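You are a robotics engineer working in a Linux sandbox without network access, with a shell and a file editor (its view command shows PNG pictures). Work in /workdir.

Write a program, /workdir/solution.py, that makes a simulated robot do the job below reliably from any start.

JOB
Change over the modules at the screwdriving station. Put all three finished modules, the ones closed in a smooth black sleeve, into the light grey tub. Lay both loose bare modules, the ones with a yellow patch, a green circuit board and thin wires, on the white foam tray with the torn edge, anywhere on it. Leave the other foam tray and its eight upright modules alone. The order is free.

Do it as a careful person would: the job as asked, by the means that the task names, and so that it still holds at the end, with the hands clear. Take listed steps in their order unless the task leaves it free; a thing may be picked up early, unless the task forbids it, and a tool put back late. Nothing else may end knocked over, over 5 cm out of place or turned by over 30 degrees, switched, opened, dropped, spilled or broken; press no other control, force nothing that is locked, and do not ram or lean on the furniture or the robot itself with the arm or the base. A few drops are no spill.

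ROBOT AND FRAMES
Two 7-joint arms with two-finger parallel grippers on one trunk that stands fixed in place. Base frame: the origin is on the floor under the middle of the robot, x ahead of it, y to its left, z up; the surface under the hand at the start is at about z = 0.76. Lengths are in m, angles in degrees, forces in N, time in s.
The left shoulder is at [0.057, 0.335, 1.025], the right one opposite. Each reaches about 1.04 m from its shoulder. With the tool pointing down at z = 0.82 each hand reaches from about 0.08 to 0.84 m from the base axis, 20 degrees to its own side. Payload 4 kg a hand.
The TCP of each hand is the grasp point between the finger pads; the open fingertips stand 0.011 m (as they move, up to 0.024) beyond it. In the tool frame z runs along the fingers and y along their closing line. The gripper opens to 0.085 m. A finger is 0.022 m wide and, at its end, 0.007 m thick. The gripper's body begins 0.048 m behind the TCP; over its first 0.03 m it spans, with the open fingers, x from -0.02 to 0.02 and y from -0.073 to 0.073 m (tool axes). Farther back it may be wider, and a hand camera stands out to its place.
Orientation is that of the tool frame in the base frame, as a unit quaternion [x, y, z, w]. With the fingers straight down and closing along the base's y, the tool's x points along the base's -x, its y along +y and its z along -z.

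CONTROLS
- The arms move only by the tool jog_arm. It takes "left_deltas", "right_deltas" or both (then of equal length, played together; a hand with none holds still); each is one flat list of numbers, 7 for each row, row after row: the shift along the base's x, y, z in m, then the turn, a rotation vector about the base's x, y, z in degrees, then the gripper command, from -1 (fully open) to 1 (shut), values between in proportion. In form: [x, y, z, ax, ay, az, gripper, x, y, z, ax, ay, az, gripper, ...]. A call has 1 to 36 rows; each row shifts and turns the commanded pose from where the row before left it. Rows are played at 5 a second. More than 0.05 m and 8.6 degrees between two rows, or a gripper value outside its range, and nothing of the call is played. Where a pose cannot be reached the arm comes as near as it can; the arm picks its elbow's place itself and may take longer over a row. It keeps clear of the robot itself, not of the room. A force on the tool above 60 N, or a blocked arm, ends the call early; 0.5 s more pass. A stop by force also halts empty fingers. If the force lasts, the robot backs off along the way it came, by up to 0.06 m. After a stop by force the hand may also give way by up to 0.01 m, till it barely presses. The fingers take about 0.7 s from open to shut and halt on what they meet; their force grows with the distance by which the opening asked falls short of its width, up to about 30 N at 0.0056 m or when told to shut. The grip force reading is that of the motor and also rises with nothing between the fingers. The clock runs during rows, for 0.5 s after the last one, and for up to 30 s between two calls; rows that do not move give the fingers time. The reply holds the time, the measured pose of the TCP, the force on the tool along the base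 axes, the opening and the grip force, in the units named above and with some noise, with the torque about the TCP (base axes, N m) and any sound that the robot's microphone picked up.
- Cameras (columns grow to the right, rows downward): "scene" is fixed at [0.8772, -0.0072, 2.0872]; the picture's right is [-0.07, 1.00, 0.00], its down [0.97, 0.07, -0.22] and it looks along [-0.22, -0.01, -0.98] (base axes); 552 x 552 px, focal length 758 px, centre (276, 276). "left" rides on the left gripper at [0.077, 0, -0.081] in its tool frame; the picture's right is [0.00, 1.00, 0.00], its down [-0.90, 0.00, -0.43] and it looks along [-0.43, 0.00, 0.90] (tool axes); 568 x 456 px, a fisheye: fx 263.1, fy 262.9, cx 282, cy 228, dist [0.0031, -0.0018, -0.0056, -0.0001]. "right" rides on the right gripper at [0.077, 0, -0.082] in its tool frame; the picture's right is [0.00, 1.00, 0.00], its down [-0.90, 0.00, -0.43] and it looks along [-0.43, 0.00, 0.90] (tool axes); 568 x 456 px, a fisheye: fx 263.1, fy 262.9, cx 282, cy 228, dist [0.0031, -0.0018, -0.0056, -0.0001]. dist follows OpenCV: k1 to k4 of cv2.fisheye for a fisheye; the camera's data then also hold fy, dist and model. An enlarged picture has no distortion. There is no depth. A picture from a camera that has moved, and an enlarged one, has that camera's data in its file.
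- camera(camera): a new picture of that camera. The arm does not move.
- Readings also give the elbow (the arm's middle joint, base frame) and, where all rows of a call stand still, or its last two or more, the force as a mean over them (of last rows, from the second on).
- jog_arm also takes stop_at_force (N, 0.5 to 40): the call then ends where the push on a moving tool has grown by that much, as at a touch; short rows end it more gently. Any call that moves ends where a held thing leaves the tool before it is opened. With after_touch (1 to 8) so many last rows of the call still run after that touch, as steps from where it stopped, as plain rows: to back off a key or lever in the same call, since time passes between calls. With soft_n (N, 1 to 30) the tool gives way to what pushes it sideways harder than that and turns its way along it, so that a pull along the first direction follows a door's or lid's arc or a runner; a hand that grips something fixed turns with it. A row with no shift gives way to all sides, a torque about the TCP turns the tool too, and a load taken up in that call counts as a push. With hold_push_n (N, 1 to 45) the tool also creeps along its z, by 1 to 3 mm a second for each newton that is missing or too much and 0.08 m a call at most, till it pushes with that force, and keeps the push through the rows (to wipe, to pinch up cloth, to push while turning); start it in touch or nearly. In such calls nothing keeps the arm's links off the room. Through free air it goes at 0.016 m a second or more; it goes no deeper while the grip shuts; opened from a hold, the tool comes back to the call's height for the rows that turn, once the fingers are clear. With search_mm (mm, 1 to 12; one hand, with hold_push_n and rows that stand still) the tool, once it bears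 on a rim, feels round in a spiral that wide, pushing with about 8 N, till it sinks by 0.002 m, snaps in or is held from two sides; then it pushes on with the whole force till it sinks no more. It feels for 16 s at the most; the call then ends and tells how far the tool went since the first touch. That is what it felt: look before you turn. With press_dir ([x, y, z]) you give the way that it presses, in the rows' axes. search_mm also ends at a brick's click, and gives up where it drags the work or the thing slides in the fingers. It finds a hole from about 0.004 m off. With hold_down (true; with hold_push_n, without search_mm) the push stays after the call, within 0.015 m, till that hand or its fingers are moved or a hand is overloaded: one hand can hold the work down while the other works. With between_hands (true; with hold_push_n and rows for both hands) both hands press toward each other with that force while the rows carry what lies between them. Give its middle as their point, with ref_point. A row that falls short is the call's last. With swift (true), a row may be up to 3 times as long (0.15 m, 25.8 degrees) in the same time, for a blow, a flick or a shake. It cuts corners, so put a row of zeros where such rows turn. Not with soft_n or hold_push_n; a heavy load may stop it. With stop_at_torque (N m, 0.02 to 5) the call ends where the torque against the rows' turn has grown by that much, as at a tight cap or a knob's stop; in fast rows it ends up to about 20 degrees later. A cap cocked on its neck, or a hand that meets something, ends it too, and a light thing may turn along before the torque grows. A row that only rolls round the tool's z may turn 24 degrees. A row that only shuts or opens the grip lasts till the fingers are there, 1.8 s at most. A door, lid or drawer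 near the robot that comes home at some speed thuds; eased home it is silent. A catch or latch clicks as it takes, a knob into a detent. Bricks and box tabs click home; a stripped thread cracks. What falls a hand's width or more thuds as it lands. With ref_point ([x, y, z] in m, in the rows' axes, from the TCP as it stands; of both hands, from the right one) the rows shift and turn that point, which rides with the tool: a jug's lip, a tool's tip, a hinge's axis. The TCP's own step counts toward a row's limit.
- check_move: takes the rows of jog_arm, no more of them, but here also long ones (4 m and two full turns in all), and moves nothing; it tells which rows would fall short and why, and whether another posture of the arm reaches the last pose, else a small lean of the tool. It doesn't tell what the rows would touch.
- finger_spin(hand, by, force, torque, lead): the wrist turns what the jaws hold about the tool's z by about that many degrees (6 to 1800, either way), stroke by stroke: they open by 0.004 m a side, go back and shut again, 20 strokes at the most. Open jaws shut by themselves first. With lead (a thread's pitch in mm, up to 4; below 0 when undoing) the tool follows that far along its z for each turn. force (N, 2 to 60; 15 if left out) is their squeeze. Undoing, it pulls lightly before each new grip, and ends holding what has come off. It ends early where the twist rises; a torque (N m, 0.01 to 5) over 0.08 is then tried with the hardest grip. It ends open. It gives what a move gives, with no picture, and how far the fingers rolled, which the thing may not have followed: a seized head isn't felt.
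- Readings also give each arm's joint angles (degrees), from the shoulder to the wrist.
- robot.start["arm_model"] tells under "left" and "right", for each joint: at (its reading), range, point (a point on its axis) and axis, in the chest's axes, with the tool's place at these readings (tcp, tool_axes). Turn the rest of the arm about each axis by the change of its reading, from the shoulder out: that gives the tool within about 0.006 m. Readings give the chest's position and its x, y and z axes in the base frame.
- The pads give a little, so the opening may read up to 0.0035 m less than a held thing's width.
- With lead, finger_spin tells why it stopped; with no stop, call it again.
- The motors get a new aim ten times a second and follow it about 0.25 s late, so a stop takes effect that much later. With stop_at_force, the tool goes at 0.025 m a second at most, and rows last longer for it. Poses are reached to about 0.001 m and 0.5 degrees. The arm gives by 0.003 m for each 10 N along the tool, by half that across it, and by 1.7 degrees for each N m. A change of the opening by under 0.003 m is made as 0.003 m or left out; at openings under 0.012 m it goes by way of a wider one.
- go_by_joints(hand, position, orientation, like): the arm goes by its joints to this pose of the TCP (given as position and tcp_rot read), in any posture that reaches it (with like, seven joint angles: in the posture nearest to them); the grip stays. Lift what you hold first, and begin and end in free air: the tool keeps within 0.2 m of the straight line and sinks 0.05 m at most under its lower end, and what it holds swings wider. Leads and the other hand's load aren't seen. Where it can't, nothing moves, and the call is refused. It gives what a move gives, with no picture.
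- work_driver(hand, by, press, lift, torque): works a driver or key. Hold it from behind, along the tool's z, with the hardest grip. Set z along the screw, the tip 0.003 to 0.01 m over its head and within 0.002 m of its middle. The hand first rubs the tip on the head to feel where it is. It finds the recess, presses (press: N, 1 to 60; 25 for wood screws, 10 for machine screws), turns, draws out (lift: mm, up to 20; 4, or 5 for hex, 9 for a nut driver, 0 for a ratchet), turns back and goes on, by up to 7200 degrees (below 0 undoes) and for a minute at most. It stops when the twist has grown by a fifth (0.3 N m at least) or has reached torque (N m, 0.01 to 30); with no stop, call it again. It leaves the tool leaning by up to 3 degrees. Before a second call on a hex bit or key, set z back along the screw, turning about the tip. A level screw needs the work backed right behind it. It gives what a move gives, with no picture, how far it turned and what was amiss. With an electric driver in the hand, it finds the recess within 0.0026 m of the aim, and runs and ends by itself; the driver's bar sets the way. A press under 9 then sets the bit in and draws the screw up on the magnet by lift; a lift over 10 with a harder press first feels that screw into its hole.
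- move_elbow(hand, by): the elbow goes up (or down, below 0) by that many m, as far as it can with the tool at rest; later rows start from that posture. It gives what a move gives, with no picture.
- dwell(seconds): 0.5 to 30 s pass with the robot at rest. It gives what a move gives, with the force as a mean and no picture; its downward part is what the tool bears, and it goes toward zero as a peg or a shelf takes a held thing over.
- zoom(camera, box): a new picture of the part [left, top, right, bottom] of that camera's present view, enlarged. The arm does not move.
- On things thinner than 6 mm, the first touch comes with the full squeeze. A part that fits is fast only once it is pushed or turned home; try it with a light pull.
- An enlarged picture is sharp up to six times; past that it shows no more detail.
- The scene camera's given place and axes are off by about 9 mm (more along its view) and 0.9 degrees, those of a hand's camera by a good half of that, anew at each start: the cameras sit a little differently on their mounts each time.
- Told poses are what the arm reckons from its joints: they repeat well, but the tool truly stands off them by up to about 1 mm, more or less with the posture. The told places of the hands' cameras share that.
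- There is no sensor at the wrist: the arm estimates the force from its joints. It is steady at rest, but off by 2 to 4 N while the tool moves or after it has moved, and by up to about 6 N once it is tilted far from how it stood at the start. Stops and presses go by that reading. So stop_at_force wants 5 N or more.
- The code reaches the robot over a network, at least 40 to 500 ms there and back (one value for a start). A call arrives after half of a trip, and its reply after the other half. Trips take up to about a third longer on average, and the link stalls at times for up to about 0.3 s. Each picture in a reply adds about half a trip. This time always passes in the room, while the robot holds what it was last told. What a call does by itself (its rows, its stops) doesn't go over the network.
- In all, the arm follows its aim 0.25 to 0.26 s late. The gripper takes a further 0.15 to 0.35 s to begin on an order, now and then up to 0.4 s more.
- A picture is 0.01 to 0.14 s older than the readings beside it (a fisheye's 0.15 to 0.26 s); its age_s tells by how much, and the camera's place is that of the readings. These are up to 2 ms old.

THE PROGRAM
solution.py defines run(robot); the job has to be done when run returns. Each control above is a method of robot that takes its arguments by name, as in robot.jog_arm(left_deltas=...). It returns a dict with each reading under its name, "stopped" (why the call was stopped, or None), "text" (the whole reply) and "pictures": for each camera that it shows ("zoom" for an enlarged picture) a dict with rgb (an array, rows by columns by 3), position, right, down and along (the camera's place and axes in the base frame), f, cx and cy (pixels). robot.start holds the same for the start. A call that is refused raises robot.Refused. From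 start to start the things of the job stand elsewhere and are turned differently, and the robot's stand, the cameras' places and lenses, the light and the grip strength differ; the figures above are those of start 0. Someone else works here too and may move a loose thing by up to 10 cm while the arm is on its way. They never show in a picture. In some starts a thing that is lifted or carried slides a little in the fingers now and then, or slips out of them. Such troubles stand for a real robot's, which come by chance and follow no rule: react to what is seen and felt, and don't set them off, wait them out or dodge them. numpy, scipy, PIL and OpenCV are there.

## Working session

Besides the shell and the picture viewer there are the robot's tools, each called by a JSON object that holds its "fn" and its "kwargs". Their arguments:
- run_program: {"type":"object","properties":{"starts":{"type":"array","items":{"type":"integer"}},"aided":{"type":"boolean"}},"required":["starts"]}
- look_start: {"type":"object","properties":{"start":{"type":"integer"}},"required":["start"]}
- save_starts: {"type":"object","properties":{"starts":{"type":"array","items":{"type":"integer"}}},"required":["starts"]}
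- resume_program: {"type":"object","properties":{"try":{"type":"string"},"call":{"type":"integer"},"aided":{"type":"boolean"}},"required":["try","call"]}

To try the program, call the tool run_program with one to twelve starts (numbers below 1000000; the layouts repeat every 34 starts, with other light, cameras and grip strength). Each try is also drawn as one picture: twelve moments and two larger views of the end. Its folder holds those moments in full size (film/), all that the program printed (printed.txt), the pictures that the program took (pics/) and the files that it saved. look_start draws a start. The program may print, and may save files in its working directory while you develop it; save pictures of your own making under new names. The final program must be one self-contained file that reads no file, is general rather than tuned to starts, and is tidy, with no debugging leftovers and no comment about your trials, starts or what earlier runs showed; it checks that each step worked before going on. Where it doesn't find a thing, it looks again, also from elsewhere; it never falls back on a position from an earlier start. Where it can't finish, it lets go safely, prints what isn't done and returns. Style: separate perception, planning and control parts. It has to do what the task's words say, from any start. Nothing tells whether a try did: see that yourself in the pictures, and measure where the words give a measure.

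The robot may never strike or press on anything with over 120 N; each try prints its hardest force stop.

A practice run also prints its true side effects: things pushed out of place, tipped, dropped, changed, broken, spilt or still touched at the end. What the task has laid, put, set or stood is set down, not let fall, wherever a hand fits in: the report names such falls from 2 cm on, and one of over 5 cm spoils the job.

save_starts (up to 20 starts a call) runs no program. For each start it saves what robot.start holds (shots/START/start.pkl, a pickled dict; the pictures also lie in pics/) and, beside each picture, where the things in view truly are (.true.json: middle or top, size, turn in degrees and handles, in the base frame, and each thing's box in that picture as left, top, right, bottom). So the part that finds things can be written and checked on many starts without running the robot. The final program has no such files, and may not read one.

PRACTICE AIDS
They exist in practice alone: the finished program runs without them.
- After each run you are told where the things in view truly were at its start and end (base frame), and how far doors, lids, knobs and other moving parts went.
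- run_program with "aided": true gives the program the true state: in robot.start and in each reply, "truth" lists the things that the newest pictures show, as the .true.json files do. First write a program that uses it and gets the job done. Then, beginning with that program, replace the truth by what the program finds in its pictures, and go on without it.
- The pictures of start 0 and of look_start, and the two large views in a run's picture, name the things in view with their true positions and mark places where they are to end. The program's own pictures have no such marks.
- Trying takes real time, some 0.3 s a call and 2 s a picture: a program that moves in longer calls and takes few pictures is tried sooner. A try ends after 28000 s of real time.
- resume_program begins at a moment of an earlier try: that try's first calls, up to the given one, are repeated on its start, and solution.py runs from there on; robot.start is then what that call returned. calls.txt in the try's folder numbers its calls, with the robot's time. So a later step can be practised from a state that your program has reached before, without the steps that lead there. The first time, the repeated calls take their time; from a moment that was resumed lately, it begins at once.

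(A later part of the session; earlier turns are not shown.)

View /workdir/dev/o.png

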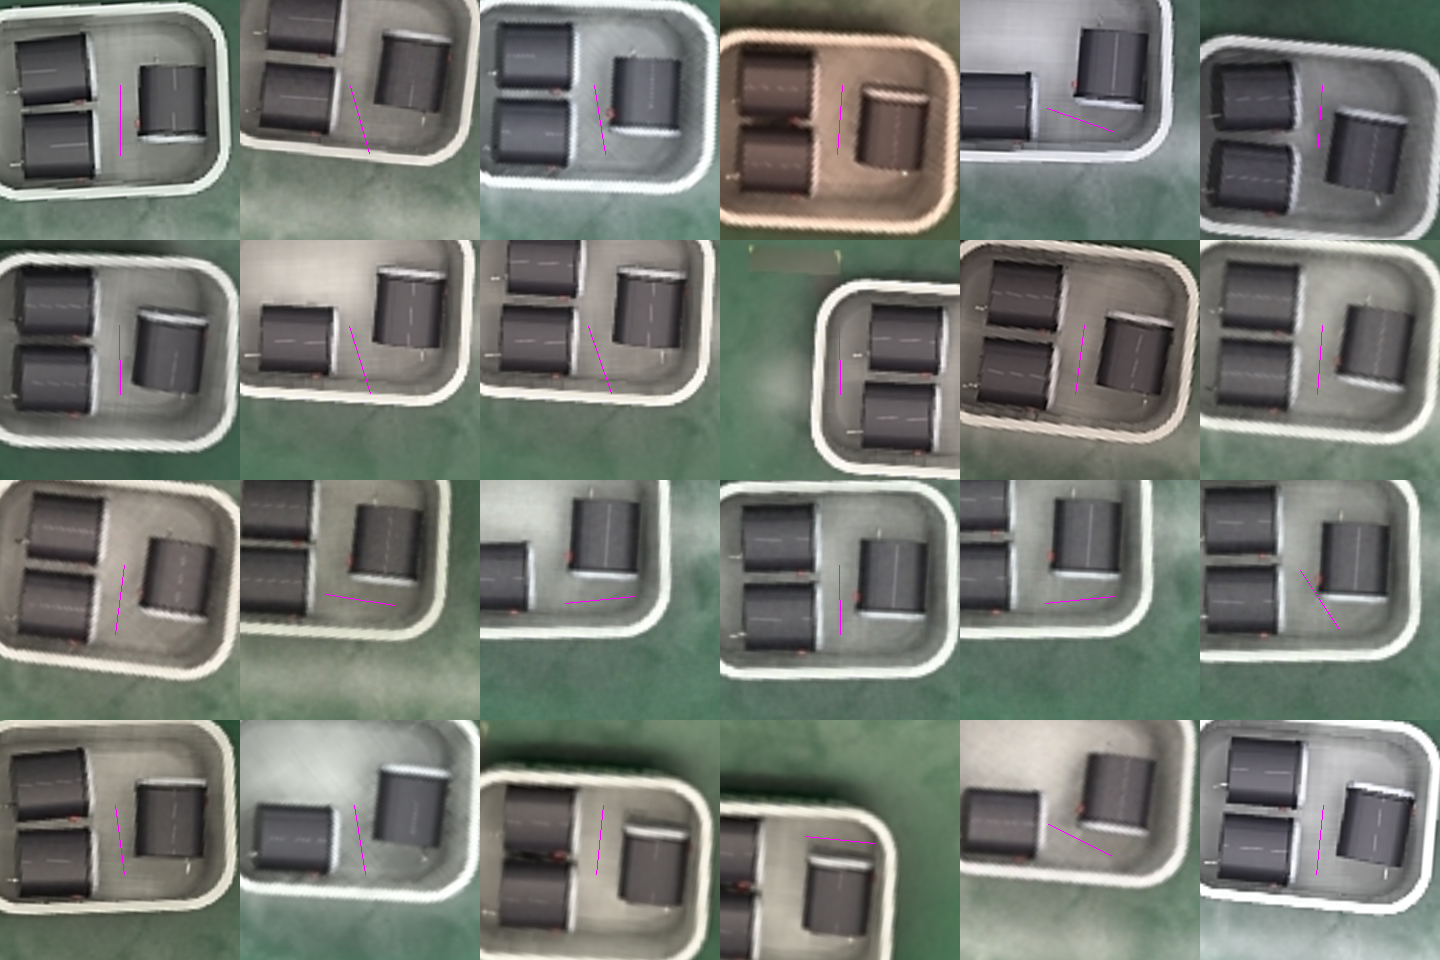

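```bash
cd /workdir && ls dev && cat dev/build.sh && wc -l dev/p*.py && cat dev/p1*.py
```

```text
a.pkl
b.pkl
base.py
build.sh
c.pkl
cal.pkl
cal.py
cal2.py
cal3.py
cal4.py
crop.py
d.pkl
devlog.py
ed.py
feat.pkl
feat.py
fing.py
fing2.py
lib0.py
meas.py
mk_mounts.py
mont.py
mounts.pkl
mounts_cal.pkl
o.png
p1_head.py
p2a_match.py
p2b_find.py
p3_plan.py
p4_control.py
p5_job.py
recs.py
rep.py
stats.py
stub.py
summ.py
t1.py
t2.py
t3.py
t4.py
t5.py
t6.py
t7.py
t8.py
tplan.py
truemount.py
v1.py
v2.py
cd /workdir/dev
if [ "$1" = final ]; then cat p1_head.py p2a_match.py p2b_find.py p3_plan.py p4_control.py p5_job.py | grep -v '^ *LOG(' > ../solution.py
else cat p1_head.py p2a_match.py p2b_find.py p3_plan.py p4_control.py p5_job.py devlog.py > ../solution.py; fi
python -c "import ast;ast.parse(open('/workdir/solution.py').read())"; wc -l ../solution.py
  172 dev/p1_head.py
  204 dev/p2a_match.py
  221 dev/p2b_find.py
  298 dev/p3_plan.py
  132 dev/p4_control.py
  199 dev/p5_job.py
 1226 total
"""Module change-over at the screwdriving station.

The three sleeved modules go into the light grey tub, the two bare modules onto the torn foam tray.
Tub and tray lie beyond straight-down reach, so the hand leans outward with its camera on top and
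keeps one lean from pick to set-down. Lengths are in m, angles in degrees, places in the base frame.
"""
from collections import Counter
from dataclasses import dataclass, field, replace
from itertools import product

import cv2
import numpy as np
from scipy import ndimage
from scipy.optimize import least_squares
from scipy.spatial.transform import Rotation

HANDS = ("left", "right")
WANTED = {"sleeved": 3, "bare": 2}
BENCH_Z = 0.76
# The square of the bench that both arms can work in.
WORK_CENTRE, WORK_HALF = np.array([0.67, 0.0]), 0.37

# A module's own x runs from its grey cap to its pin or wires; its origin is where it is gripped.
MODULE_WIDTH, MODULE_HEIGHT = 0.0354, 0.0176
SLEEVED_LENGTH, PIN_END, PIN_SIDE = 0.039, 0.027, 0.0085
BARE_SPAN = (-0.0105, 0.055)
MODULE_SPACING = 0.027
# The tub's own x runs along its length. Outlines are half length, half width and corner radius.
TUB_OUTSIDE, TUB_INSIDE = (0.0637, 0.0473, 0.023), (0.058, 0.0418, 0.016)
TUB_FLOOR, TUB_HEIGHT = 0.004, 0.035
# The tray's own x and y point to its two straight edges.
TRAY_OUTLINE, TRAY_HEIGHT = (0.068, 0.068, 0.002), 0.014
# The station's equipment stands beyond the tray's torn side: middle and turn in the tray's frame, outline, height.
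EQUIPMENT = {"screwdriver": ((-0.156, -0.195), 43.5, (0.15, 0.047, 0.04), 0.06),
             "feeder": ((0.1, -0.31), 10, (0.195, 0.15, 0.02), 0.35)}

MAX_OPENING = 0.085


def wrap(angle, period=360.0):
    return (angle + period / 2) % period - period / 2


def turn(points, angle):
    """Points (..., 2) turned about the vertical."""
    c, s = np.cos(np.radians(angle)), np.sin(np.radians(angle))
    return np.asarray(points, float) @ np.array([[c, s], [-s, c]])


def outline_distance(points, outline):
    """Signed distance of points (..., 2) from a rounded rectangle about the origin."""
    half_x, half_y, radius = outline
    dx, dy = np.abs(points[..., 0]) - half_x + radius, np.abs(points[..., 1]) - half_y + radius
    return np.hypot(np.maximum(dx, 0), np.maximum(dy, 0)) + np.minimum(np.maximum(dx, dy), 0) - radius


def fingertip(opening):
    """How far the fingertips stand beyond the TCP; they swing on a parallel linkage."""
    return np.sqrt(0.0572 ** 2 - (opening / 2 - 0.0052) ** 2) - 0.0332


def gripper_boxes(opening):
    """The hand as boxes in the tool frame, each given by its x, y and z range."""
    tip, face = fingertip(opening), opening / 2
    boxes = [((-0.038, 0.038), (-0.043, 0.043), (-0.36, -0.085)),
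             ((-0.02, 0.02), (-0.04, 0.04), (-0.085, -0.048)),
             ((-0.055, -0.03), (-0.018, 0.018), (-0.12, -0.078))]
    finger = [(0.011, 0.0, 0.0075, 0.0, 0.0375), (0.007, 0.0075, 0.012, 0.007, 0.043),
              (0.0195, 0.002, 0.013, 0.04, 0.06), (0.0135, 0.0, 0.026, 0.043, 0.062),
              (0.02, -0.005, 0.036, 0.062, 0.11)]
    for side, (half, inner, outer, near, far) in product((-1, 1), finger):
        boxes.append(((-half, half), (side * (face + inner), side * (face + outer)), (tip - far, tip - near)))
    return boxes


@dataclass(eq=False)
class Thing:
    """A thing by the place and turn of its own frame and the height of its underside.

    A module is `askew` if it does not lie flat; its own y is then the direction in which it looks longest.
    """
    kind: str
    xy: np.ndarray
    yaw: float
    z: float = BENCH_Z
    likeness: float = 0.0
    askew: bool = False

    def to_base(self, points):
        return self.xy + turn(points, self.yaw)

    def to_own(self, points):
        return turn(np.asarray(points) - self.xy, -self.yaw)

    def solid(self, points):
        """Points (n, 3) of the thing in the base frame."""
        return np.column_stack([self.to_base(points[:, :2]), self.z + points[:, 2]])

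    def distance(self, points):
        """Distance of points (..., 3) from the thing, taken as solid down to the bench; below 0 inside."""
        own, height = self.to_own(points[..., :2]), points[..., 2] - self.z
        if self.kind in EQUIPMENT:
            outline, top = EQUIPMENT[self.kind][2:]
            return np.maximum(outline_distance(own, outline), height - top)
        if self.kind == "tub":
            wall = np.maximum(outline_distance(own, TUB_OUTSIDE), -outline_distance(own, TUB_INSIDE))
            return np.maximum(wall, height - TUB_HEIGHT)
        if self.kind == "tray":
            return np.maximum(outline_distance(own, TRAY_OUTLINE) - 0.003, height - TRAY_HEIGHT)
        if self.askew:
            return np.maximum(outline_distance(own, (0.02, 0.015, 0.01)), height - SLEEVED_LENGTH)
        if self.kind == "bare":
            outline = ((BARE_SPAN[1] - BARE_SPAN[0]) / 2, MODULE_WIDTH / 2, 0.002)
            return np.maximum(outline_distance(own - (np.mean(BARE_SPAN), 0), outline), height - MODULE_HEIGHT)
        radius = MODULE_HEIGHT / 2
        along, across, above = own[..., 0], np.abs(own[..., 1]), np.maximum(height - radius, 0)
        sleeve = np.hypot(np.maximum(across - MODULE_WIDTH / 2 + radius, 0), above) - radius
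        pin = np.hypot(across - PIN_SIDE, above) - 0.001
        return np.minimum(np.maximum(sleeve, np.abs(along) - SLEEVED_LENGTH / 2),
                          np.maximum(pin, np.abs(along - PIN_END / 2) - PIN_END / 2))


@dataclass(eq=False)
class HandPose:
    """A TCP pose with a level closing line: the fingers lean by `lean` towards `heading`."""
    xyz: np.ndarray
    heading: float
    lean: float

    @property
    def rotation(self):
        return Rotation.from_euler("ZYX", [self.heading, -self.lean, 180], degrees=True)

    def shifted(self, ahead=0.0, up=0.0):
        return replace(self, xyz=self.xyz + [*turn((ahead, 0), self.heading), up])

    def toward(self, other, distance):
        return replace(self, xyz=self.xyz + distance * (other.xyz - self.xyz) / np.linalg.norm(other.xyz - self.xyz))


@dataclass
class World:
    """What is known of the station."""
    tub: Thing = None
    tray: Thing = None
    modules: list = field(default_factory=list)
    equipment: list = field(default_factory=list)

    def of_kind(self, kind):
        return [module for module in self.modules if module.kind == kind]

    def unseen_kinds(self):
        return sorted((Counter(WANTED) - Counter(module.kind for module in self.modules)).elements())

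    def without(self, module):
        return replace(self, modules=[other for other in self.modules if other is not module])

    def in_tub(self, xy):
        return self.tub is not None and outline_distance(self.tub.to_own(xy), TUB_INSIDE) < -0.005

    def on_tray(self, xy, margin=0.0):
        return self.tray is not None and outline_distance(self.tray.to_own(xy), TRAY_OUTLINE) < -margin

    def support(self, xy):
        """Height of the surface on which a module lies at each of the places xy (..., 2)."""
        level = np.full(np.shape(xy)[:-1], BENCH_Z)
        return level + np.where(self.in_tub(xy), TUB_FLOOR, np.where(self.on_tray(xy), TRAY_HEIGHT, 0.0))

    def is_home(self, module):
        if module.kind == "sleeved":
            return self.in_tub(module.xy)
        return not module.askew and self.on_tray(module.xy, 0.012) and self.on_tray(module.to_base((0.022, 0)), 0.02)
```

```bash
cd /workdir && cat dev/p2_*.py dev/p2a*.py 2>/dev/null
```

```text
# ----------------------------------------------------------------------------------------------
# Perception: things are drawn as the camera would see them, and the drawing is compared with the picture
# ----------------------------------------------------------------------------------------------

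WHITE, GREY, DARK, BLACK = ((shade,) * 3 for shade in (220, 140, 72, 42))
GREEN, YELLOW, RED, OLIVE = (55, 115, 80), (235, 230, 160), (170, 70, 55), (45, 75, 40)
# Rows: brightness, greenness and warmth, from logarithmic R, G and B.
OPPONENTS = np.float32([[1 / 3, 1 / 3, 1 / 3], [-1.0, 2.0, -1.0], [0.7, 0.0, -0.7]])


def rounded(half_a, half_b, radius):
    """Points on a rounded rectangle about the origin."""
    angles = np.radians([90 * quarter + 22.5 * k for quarter in range(4) for k in range(5)])
    signs = np.repeat([(1, 1), (-1, 1), (-1, -1), (1, -1)], 5, axis=0)
    return signs * (half_a - radius, half_b - radius) + radius * np.stack([np.cos(angles), np.sin(angles)], axis=1)


def block(x, y, z):
    return np.array(list(product(x, y, z)), float)


def barrel(x, half_width, half_height):
    """A length of module: an oval section along x."""
    return np.array([(end, y, 8.8 + z) for end in x for y, z in rounded(half_width, half_height, half_height)])


def plate(outline, z, middle=(0, 0)):
    return np.array([(*point, z) for point in rounded(*outline) + middle])


def wire(points):
    thickness = block(*[(-0.6, 0.6)] * 3)
    return [np.vstack([thickness + start, thickness + end]) for start, end in zip(points, points[1:])]


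def cap(face):
    return [(0, WHITE, barrel((face, face + 3.6), 17.7, 8.8)), (0, BLACK, barrel((face + 3.6, face + 6.2), 17.4, 8.6))]


# Convex parts as (layer, colour, corners in mm). Later layers cover earlier ones, nearer parts farther ones.
PARTS = {
    "sleeved": [*cap(-19.4),
                (-1, RED, block((-11.5, -7.5), (16, 18.9), (7, 11))),
                (-1, WHITE, block((19, 27), (8.1, 8.9), (8.4, 9.2))),
                (0, BLACK, barrel((-13.2, 19.4), 17.0, 8.3)),
                (1, DARK, block((-13.2, 19.4), (-12, 12), (16.5, 17.1))),
                (2, GREY, block((-12, 19.4), (-0.1, 0.1), (17.1,)))],
    "bare": [*cap(-10.5),
             *[(-1, RED, piece) for piece in wire([(35, -16, 9), (44, -12, 9), (49, -4, 9), (49, 3, 9), (43, 12, 9)])],
             (-1, OLIVE, block((-4, 41), (-17.3, -15.9), (2, 15))),
             (0, BLACK, block((-4.2, 8), (-15.5, 15.5), (1.5, 15.5))),
             (0, BLACK, block((8, 11), (12.5, 16), (3, 14))),
             (0, BLACK, block((8, 11), (-15.5, -12.5), (3, 14))),
             (1, YELLOW, block((-0.3, 6.3), (-12, 11.5), (16,))),
             (1, WHITE, block((15.5, 22.5), (-15.8, -13.3), (9, 13)))],
    "tub": [(0, GREY, np.vstack([plate((61, 44.5, 21), 0), plate((63.7, 47.3, 23), 35)])),
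            (1, WHITE, plate((63.7, 47.3, 23), 35)),
            (2, GREY, plate((59, 42.7, 18.5), 35))],
    "tray": [(0, WHITE, block((-60, 67.5), (-60, 69), (0, 14))),
             *[(0, WHITE, block((-69, -60), y, (0, 14))) for y in ((57, 69), (10, 21), (-39, -27))],
             *[(1, (175,) * 3, plate((9.5, half, 9.4), 14, (-45 + 23.7 * column, y)))
               for column in range(5) for y, half in ((39.5, 19), (-8.5, 19), (-49, 11.5))]],
}
# Height above a thing's underside at which the picture is flattened to look for it.
LEVELS = {"sleeved": 0.012, "bare": 0.014, "tub": TUB_HEIGHT, "tray": TRAY_HEIGHT}


def opponents(colours):
    return cv2.GaussianBlur(np.log(colours + np.float32(20)) @ OPPONENTS.T, (0, 0), 0.9)


def edges(colours):
    """Gradients of the opponent colours along both axes, levelled so that all clear edges count alike."""
    shades = opponents(colours)
    gradient = np.dstack([cv2.Sobel(shades, -1, *order, scale=1 / 8) for order in ((1, 0), (0, 1))])
    return gradient / np.sqrt((gradient ** 2).sum(axis=2, keepdims=True) + np.float32(0.07 ** 2))


def paint(shapes, low, size, cell, ground):
    """Convex shapes (colour, points) drawn in their order on a grid of cells that begins at `low`."""
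    canvas = np.full((3 * size[0], 3 * size[1], 3), ground, np.uint8)
    for colour, points in shapes:
        pixels = np.int32(np.round(16 * (3 * (points - low) / cell + 1)))[:, ::-1]
        cv2.fillConvexPoly(canvas, cv2.convexHull(np.ascontiguousarray(pixels)), colour, cv2.LINE_8, 4)
    return np.float32(cv2.resize(canvas, (int(size[1]), int(size[0])), interpolation=cv2.INTER_AREA))


def ground_colour(z):
    """The colour around a thing whose underside is at height z."""
    if BENCH_Z + TUB_FLOOR / 2 < z < BENCH_Z + TRAY_HEIGHT + 0.005:
        return GREY if z < BENCH_Z + TRAY_HEIGHT / 2 else WHITE
    return GREEN


def peak_offset(values, index):
    """How far the true peak lies beside the best sample, in samples."""
    if not 0 < index < len(values) - 1:
        return 0.0
    before, best, after = values[index - 1:index + 2]
    return 0.5 * (after - before) / max(2 * best - before - after, 1e-9)


class View:
    """A picture and its camera, whose given pose is corrected by a shift and a turn in its own axes."""

    def __init__(self, picture, correction):
        self.picture, self.rgb = picture, np.float32(picture["rgb"])
        self.position, self.axes = self.corrected(correction)
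        rows, columns = np.indices(self.rgb.shape[:2])
        radius = np.hypot(columns - picture["cx"], rows - picture["cy"])
        self.clear = np.uint8(radius < (1.05 * picture["f"] if self.is_fisheye() else np.inf))

    def is_fisheye(self):
        return self.picture.get("model") == "fisheye"

    def corrected(self, correction):
        axes = np.array([self.picture[name] for name in ("right", "down", "along")])
        return self.picture["position"] + correction[:3] @ axes, Rotation.from_rotvec(correction[3:]).as_matrix() @ axes

    def project(self, points):
        picture = self.picture
        x, y, z = np.moveaxis((points - self.position) @ self.axes.T, -1, 0)
        scale = 1 / np.maximum(z, 1e-3)
        if self.is_fisheye():
            radius = np.hypot(x, y) + 1e-9
            angle = np.arctan2(radius, z)
            scale = angle * np.polyval([*picture["dist"][::-1], 1], angle ** 2) / radius
        return np.stack([picture["cx"] + picture["f"] * x * scale,
                         picture["cy"] + picture.get("fy", picture["f"]) * y * scale], axis=-1)

    def hide(self, corners):
        """Leaves out of all comparisons what a convex solid covers."""
        cv2.fillConvexPoly(self.clear, cv2.convexHull(np.int32(self.project(corners))), 0)

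    def brightness(self, points):
        pixels = np.moveaxis(self.project(points) - 0.5, -1, 0)
        return ndimage.map_coordinates(ndimage.gaussian_filter(self.rgb.mean(axis=2), 0.5), pixels[::-1], order=3)

    def flatten(self, low, size, cell, z):
        """The picture's colours on a level grid at height z, and which of its cells it shows."""
        x, y = np.meshgrid(*[low[k] + cell * (np.arange(2 * size[k]) - 0.5) / 2 for k in (0, 1)], indexing="ij")
        pixels = np.float32(self.project(np.dstack([x, y, np.full_like(x, z)])) - 0.5)
        colours = cv2.remap(self.rgb, pixels, None, cv2.INTER_LINEAR, borderMode=cv2.BORDER_REPLICATE)
        shown = cv2.remap(self.clear, pixels[::2, ::2], None, cv2.INTER_NEAREST)
        return (cv2.resize(colours, None, fx=0.5, fy=0.5, interpolation=cv2.INTER_AREA),
                np.float32(cv2.erode(shown, np.ones((5, 5), np.uint8))))

    def shapes(self, thing):
        """The thing's parts as they appear on its level, in drawing order."""
        eye, level = 1000 * thing.to_own(self.position[:2])[0], thing.z + LEVELS[thing.kind]
        shapes = []
        for _, colour, corners in sorted(PARTS[thing.kind], key=lambda part: (
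                part[0], min(eye - part[2][:, 0].min(), part[2][:, 0].max() - eye))):
            rays = thing.solid(corners / 1000) - self.position
            shapes.append((colour, self.position[:2] + rays[:, :2] * (level - self.position[2]) / rays[:, 2:]))
        return shapes

    def edge_likeness(self, guess, reach, yaws, cell):
        """How well the thing's edges fit at each turn and each shift up to `reach`: an array (turns, x, y) up to 1."""
        steps = int(np.ceil(reach / cell))
        drawings = [self.shapes(replace(guess, yaw=yaw)) for yaw in yaws]
        spans = [np.vstack([points for _, points in shapes]) for shapes in drawings]
        low = np.vstack(spans).min(axis=0) - 4 * cell
        firsts = [np.int32((span.min(axis=0) - low) / cell) - 3 for span in spans]
        counts = [np.int32(np.ptp(span, axis=0) / cell) + 9 for span in spans]
        size = np.max(np.add(firsts, counts), axis=0) + 2 * steps
        colours, shown = self.flatten(low - steps * cell, size, cell, guess.z + LEVELS[guess.kind])
        seen = edges(colours) * shown[..., None]
        layers = (seen[..., :3], seen[..., 3:], (seen ** 2).sum(axis=2), shown)
        scores = []
        for shapes, first, count in zip(drawings, firsts, counts):
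            model = edges(paint(shapes, low + first * cell, count, cell, ground_colour(guess.z)))
            strength = (model ** 2).sum(axis=2)
            templates = (model[..., :3], model[..., 3:], np.float32(strength > 0.002), strength)
            window = tuple(slice(first[k], first[k] + count[k] + 2 * steps) for k in (0, 1))
            along, across, busy, visible = [cv2.matchTemplate(layer[window], template, cv2.TM_CCORR)
                                            for layer, template in zip(layers, templates)]
            visible = np.maximum(visible, 0.7 * strength.sum())
            scores.append((along + across) / np.sqrt(np.maximum(busy, visible) * visible))
        return np.array(scores)

    def fit(self, guess, reach, turns, cell):
        """The best fitting thing near a guess; `turns` are the evenly spaced changes of its turn to try."""
        scores = self.edge_likeness(guess, reach, guess.yaw + np.asarray(turns), cell)
        k, i, j = np.unravel_index(np.argmax(scores), scores.shape)
        shift = np.array([i + peak_offset(scores[k, :, j], i), j + peak_offset(scores[k, i], j)]) - scores.shape[1] // 2
        yaw = guess.yaw + np.interp(k + peak_offset(scores.max(axis=(1, 2)), k), range(len(turns)), turns)
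        return replace(guess, xy=guess.xy + cell * shift, yaw=wrap(yaw), likeness=float(scores[k, i, j]))

    def colour_likeness(self, thing):
        """How well the colours in and around the thing agree with the picture's, up to 1; None if it is hidden."""
        cell, shapes, ground = 0.001, self.shapes(thing), ground_colour(thing.z)
        span = np.vstack([points for _, points in shapes])
        low, size = span.min(axis=0) - 6 * cell, np.int32(np.ptp(span, axis=0) / cell) + 13
        drawing = paint(shapes, low, size, cell, ground)
        colours, shown = self.flatten(low, size, cell, thing.z + LEVELS[thing.kind])
        body = (drawing != np.float32(ground)).any(axis=2)
        if shown[body].mean() < 0.7:
            return None
        area = ndimage.binary_dilation(body, iterations=3) & (shown > 0)
        seen, model = (shades[area] - shades[area].mean(axis=0) for shades in map(opponents, (colours, drawing)))
        return float(2 * (seen * model).sum() / (seen ** 2 + model ** 2).sum())
```

```bash
cd /workdir && cat dev/p2b*.py
```

```text
def rough_matches(view, kind, world, centre, half):
    """Rough places and turns of what looks like the kind within a square, on each surface that is there."""
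    cell, step = (0.0016, 10) if kind in WANTED else (0.003, 7.5)
    yaws = np.arange(0, 180 if kind == "tub" else 360, step)
    steps = np.arange(-np.ceil(half / cell), np.ceil(half / cell) + 1) * cell
    grid = centre + np.dstack(np.meshgrid(steps, steps, indexing="ij"))
    supports = world.support(grid)
    for z in np.unique(supports):
        scores = view.edge_likeness(Thing(kind, centre, 0.0, z), half, yaws, cell)
        best = scores.max(axis=0) * (supports == z)
        for i, j in np.argwhere((best == ndimage.maximum_filter(best, 15)) & (best > 0.4)):
            yield Thing(kind, grid[i, j], yaws[scores[:, i, j].argmax()], z, best[i, j])


def settle(view, rough):
    """A thing's exact place. Sleeved modules and the tray are nearly square, so their four turns are compared."""
    cell, step = (0.0007, 2) if rough.kind in WANTED else (0.0011, 1)
    near = view.fit(rough, 7 * cell, step * np.arange(-4, 5, 2), 1.7 * cell)
    fits = [view.fit(replace(near, yaw=near.yaw + quarter), 7 * cell, (-step, 0, step), cell)
            for quarter in ((0, 90, 180, 270) if rough.kind in ("sleeved", "tray") else (0,))]
    return max(fits, key=lambda thing: thing.likeness)


def distinct(things, spacing):
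    """The things by falling likeness, without those that lie too near a likelier one."""
    kept = []
    for thing in sorted(things, key=lambda thing: -thing.likeness):
        if all(np.linalg.norm(thing.xy - other.xy) > spacing for other in kept):
            kept.append(thing)
    return kept


def find_station(view, world, centre, half):
    """The world with tub and tray where the view shows them within a square; unseen ones stay as they were."""
    found = [settle(view, rough) for kind in ("tub", "tray")
             for rough in distinct(rough_matches(view, kind, World(), centre, half), 0.05)[:2]]
    for thing in reversed(distinct(found, 0.09)):
        if thing.likeness > 0.51 and np.abs(thing.xy - centre).max() < half - 0.01:
            world = replace(world, **{thing.kind: thing})
    if world.tray and not world.equipment:
        world = replace(world, equipment=[Thing(kind, world.tray.to_base(middle), world.tray.yaw + yaw)
                                          for kind, (middle, yaw, _, _) in EQUIPMENT.items()])
    return world


def find_modules(view, world, centre, half):
    """The modules within a square, sought in windows small enough for one angle of view."""
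    count = int(np.ceil(half / (0.3 * (view.position[2] - BENCH_Z))))
    offsets = (np.arange(count) * 2 + 1 - count) * half / count
    found = []
    for kind in WANTED:
        rough = [module for offset in product(offsets, offsets)
                 for module in rough_matches(view, kind, world, centre + offset, half / count)]
        for module in (settle(view, module) for module in distinct(rough, 0.012)[:8]):
            found.append(replace(module, likeness=module.likeness * (view.colour_likeness(module) or 0.0)))
    LOG('found', [m for m in found if m.likeness > 0.15])
    return distinct([module for module in found if module.likeness > 0.22], MODULE_SPACING)


def likeliest(modules, held_kind=None):
    """No more modules of each kind than there can be."""
    ranked = distinct(modules, MODULE_SPACING)
    return [module for kind, count in WANTED.items()
            for module in [module for module in ranked if module.kind == kind][:count - (kind == held_kind)]]


class Backdrop:
    """The work area as first seen, without modules. A module stands out against it however it lies."""
    CELL, LEVEL = 0.002, BENCH_Z + 0.02

    def __init__(self, view, world):
        self.size = (int(2 * WORK_HALF / self.CELL),) * 2
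        self.grid = WORK_CENTRE - WORK_HALF + self.CELL * np.dstack(np.indices(self.size))
        colours, _ = view.flatten(self.grid[0, 0], self.size, self.CELL, self.LEVEL)
        emptied = cv2.inpaint(np.uint8(colours), np.uint8(self.near(world.modules, 0.008)), 3, cv2.INPAINT_TELEA)
        self.shades = opponents(np.float32(emptied))

    def near(self, things, margin):
        points = np.dstack([self.grid, np.full(self.size, BENCH_Z)])
        return np.any([np.zeros(self.size, bool), *(thing.distance(points) < margin for thing in things)], axis=0)

    def lumps(self, view, world):
        """Middle and turn of each module-sized patch that is new, is not bench green and is no known thing."""
        colours, shown = view.flatten(self.grid[0, 0], self.size, self.CELL, self.LEVEL)
        shades = opponents(colours)
        darkening, fading, _ = np.moveaxis(self.shades - shades - np.median(self.shades - shades, axis=(0, 1)), 2, 0)
        green = np.median(shades[..., 1])
        on_bench = ~self.near([world.tub, world.tray], 0.005) & ~world.in_tub(self.grid)
        patches = ((darkening > 0.25) | on_bench & (fading > 0.3 * green)) & (shades[..., 1] < 0.5 * green)
        patches &= (shown > 0) & ~self.near(world.modules + world.equipment, 0.004)
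        labels, count = ndimage.label(ndimage.binary_opening(ndimage.binary_closing(patches), np.ones((5, 5))))
        for points in sorted((self.grid[labels == k + 1] for k in range(count)), key=len, reverse=True):
            if 0.0003 < len(points) * self.CELL ** 2 < 0.004:
                shortest = np.linalg.eigh(np.cov(points.T))[1][:, 0]
                yield points.mean(axis=0), np.degrees(np.arctan2(shortest[1], shortest[0]))


def strip_outline(opening):
    """Points around the light strips on the fingers' sides, with their outward normals, in the tool frame."""
    inner, outer, root, tip = opening / 2 + 0.001, opening / 2 + 0.0062, -0.0266, 0.0075
    marks = []
    for side in (-1, 1):
        marks += [(side * y, z, side * normal, 0) for z in np.linspace(root + 0.0035, tip - 0.0035, 12)
                  for y, normal in ((inner, -1), (outer, 1))]
        marks += [(side * y, z, 0, normal) for y in np.linspace(inner + 0.0015, outer - 0.0015, 4)
                  for z, normal in ((root, -1.6), (tip, 1.6))]
    marks = np.array(marks)
    return np.insert(marks[:, :2], 0, 0.011, axis=1), np.insert(marks[:, 2:], 0, 0.0, axis=1)


def find_mount(picture, xyz, rotation):
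    """A hand camera's correction (shift, turn) from the strips on its open fingers; None if they are not made out."""
    points, normals = strip_outline(MAX_OPENING)
    points, normals, facing = xyz + rotation.apply(points), rotation.apply(normals), rotation.apply((1, 0, 0))
    view = View(picture, np.zeros(6))
    shifts = block(range(-14, 15, 2), range(-14, 15, 2), range(-24, 25, 3)) / 1000
    inside, outside = view.brightness(np.array([points - 0.0015 * normals, points + 0.0015 * normals])[:, None]
                                      - (shifts @ view.axes)[:, None])
    contrast = np.tanh(4 * (inside - outside) / (inside + outside + 20)).mean(axis=1)
    mount = np.array([*shifts[contrast.argmax()], 0, 0, 0])

    def misses(mount, rays):
        position, axes = view.corrected(mount)
        rays = rays @ axes
        hits = position + rays * ((points[0] - position) @ facing / (rays @ facing))[:, None]
        return ((hits - points) * normals).sum(axis=1) / (normals ** 2).sum(axis=1)

    for reach in (0.0018, 0.0012, 0.0009, 0.0009):
        view, offsets = View(picture, mount), np.linspace(-reach, reach, 19)
        falls = -np.diff(view.brightness(points[:, None] + offsets[:, None] * normals[:, None]), axis=1)
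        weights = np.maximum(falls - 0.5 * falls.max(axis=1, keepdims=True), 1e-9)
        edge = weights @ (offsets[1:] + offsets[:-1]) / 2 / weights.sum(axis=1)
        rays = (points + edge[:, None] * normals - view.position) @ view.axes.T
        mount = least_squares(lambda mount: np.r_[misses(mount, rays) / 0.0001, mount / 0.007], mount,
                              loss="soft_l1", x_scale=0.001).x
    LOG('mount', np.round(mount[:3] * 1000, 1), np.round(np.degrees(mount[3:]), 2), contrast.max(), np.median(np.abs(misses(mount, rays))) * 1000)
    return mount if contrast.max() > 0.5 and np.median(np.abs(misses(mount, rays))) < 0.0002 else None


class Eyes:
    """Takes pictures and turns them into a World. The scene camera surveys; a hand's camera measures closely."""

    def __init__(self, robot, arms):
        self.robot, self.arms = robot, arms
        self.corrections = {camera: np.zeros(6) for camera in (*HANDS, "scene")}
        self.backdrop, self.doubts = None, []

    def doubt(self, module):
        """Notes that a module could not be taken as it was seen."""
        self.doubts.append(module.xy)

    def credible(self, module, world):
        """False on the equipment and at places where taking a module in this way has failed repeatedly."""
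        failures = sum(np.linalg.norm(module.xy - xy) < 0.012 for xy in self.doubts)
        clear = all(thing.distance(np.array([*module.xy, BENCH_Z])) > 0 for thing in world.equipment)
        return clear and failures < (5 if module.askew else 2)

    def scene_view(self, centre, half):
        """An enlarged scene picture of a square on the bench."""
        whole = View(self.robot.start["pictures"]["scene"], self.corrections["scene"])
        pixels = whole.project(block((-half, half), (-half, half), (0,)) + (*centre, BENCH_Z))
        box = np.clip([pixels.min(axis=0), pixels.max(axis=0)], 0, whole.clear.shape[::-1])
        picture = self.robot.zoom(camera="scene", box=[int(edge) for edge in box.ravel()])["pictures"]["zoom"]
        return View(picture, self.corrections["scene"])

    def hand_view(self, hand):
        view = View(self.robot.camera(camera=hand)["pictures"][hand], self.corrections[hand])
        xyz, rotation = self.arms.frame(hand)
        for box in gripper_boxes(self.arms.opening(hand))[1:]:
            view.hide(xyz + rotation.apply(block(*[(min(span) - 0.002, max(span) + 0.002) for span in box])))
        return view

    def calibrate_hand(self, hand):
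        """Finds how a hand's camera truly sits; the fingers must be fully open, over the bench. True if it worked."""
        mount = find_mount(self.robot.camera(camera=hand)["pictures"][hand], *self.arms.frame(hand))
        if mount is not None:
            self.corrections[hand] = mount
        return mount is not None

    def calibrate_scene(self, world):
        """Shifts the scene camera so that it sees tub and tray where a hand's camera saw them."""
        view = self.scene_view(WORK_CENTRE, WORK_HALF)
        scene = find_station(view, World(), WORK_CENTRE, WORK_HALF)
        gaps = [near.xy - far.xy for near, far in ((world.tub, scene.tub), (world.tray, scene.tray)) if near and far]
        LOG('scene gaps', np.round(gaps, 4).tolist())
        if gaps and np.ptp(gaps, axis=0).max() < 0.015 and np.abs(gaps).max() < 0.06:
            self.corrections["scene"][:3] += view.axes[:, :2] @ np.mean(gaps, axis=0)

    def survey(self, world):
        """All that the scene camera shows of the work area. Modules that it does not make out may show as lumps."""
        wide = self.scene_view(WORK_CENTRE, WORK_HALF)
        world, half = find_station(wide, world, WORK_CENTRE, WORK_HALF), WORK_HALF / 2
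        found = [module for centre in WORK_CENTRE + block((-half, half), (-half, half), (0,))[:, :2]
                 for module in find_modules(self.scene_view(centre, half + 0.04), world, centre, half)]
        found += [module for module in world.modules if wide.colour_likeness(module) is None]
        world = replace(world, modules=likeliest([module for module in found if self.credible(module, world)]))
        self.backdrop = self.backdrop or Backdrop(wide, world)
        if world.tub and world.tray:
            lumps = sorted(self.backdrop.lumps(wide, world), key=lambda lump: world.in_tub(lump[0]))
            LOG('lumps', [(xy.round(3).tolist(), round(yaw)) for xy, yaw in lumps])
            world.modules += [Thing(kind, xy, yaw, float(world.support(xy)), askew=True)
                              for kind, (xy, yaw) in zip(world.unseen_kinds(), lumps)]
        return replace(world, modules=[module for module in world.modules if self.credible(module, world)])

    def look(self, hand, world, centre, half=0.075, held=None):
        """The world as a hand's camera shows it in a square, and the held module as seen (None if it is not)."""
        view, seen = self.hand_view(hand), None
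        if held is not None:
            seen = view.fit(held, 0.014, (-4, 0, 4), 0.0007)
            LOG('held', seen)
            seen = seen if seen.likeness > 0.35 else None
            view.hide((seen or held).solid(block((-0.023, 0.023), (-0.02, 0.02), (0, MODULE_HEIGHT))))
        world = find_station(view, world, centre, half + 0.07)
        found = [module for module in find_modules(view, world, centre, half) if self.credible(module, world)]
        kept = [module for module in world.modules
                if (module.askew or np.abs(module.xy - centre).max() > half or view.colour_likeness(module) is None)
                and all(np.linalg.norm(module.xy - other.xy) > 0.02 for other in found)]
        flat = likeliest(found + [module for module in kept if not module.askew], held and held.kind)
        return replace(world, modules=flat + [module for module in kept if module.askew]), seen
```

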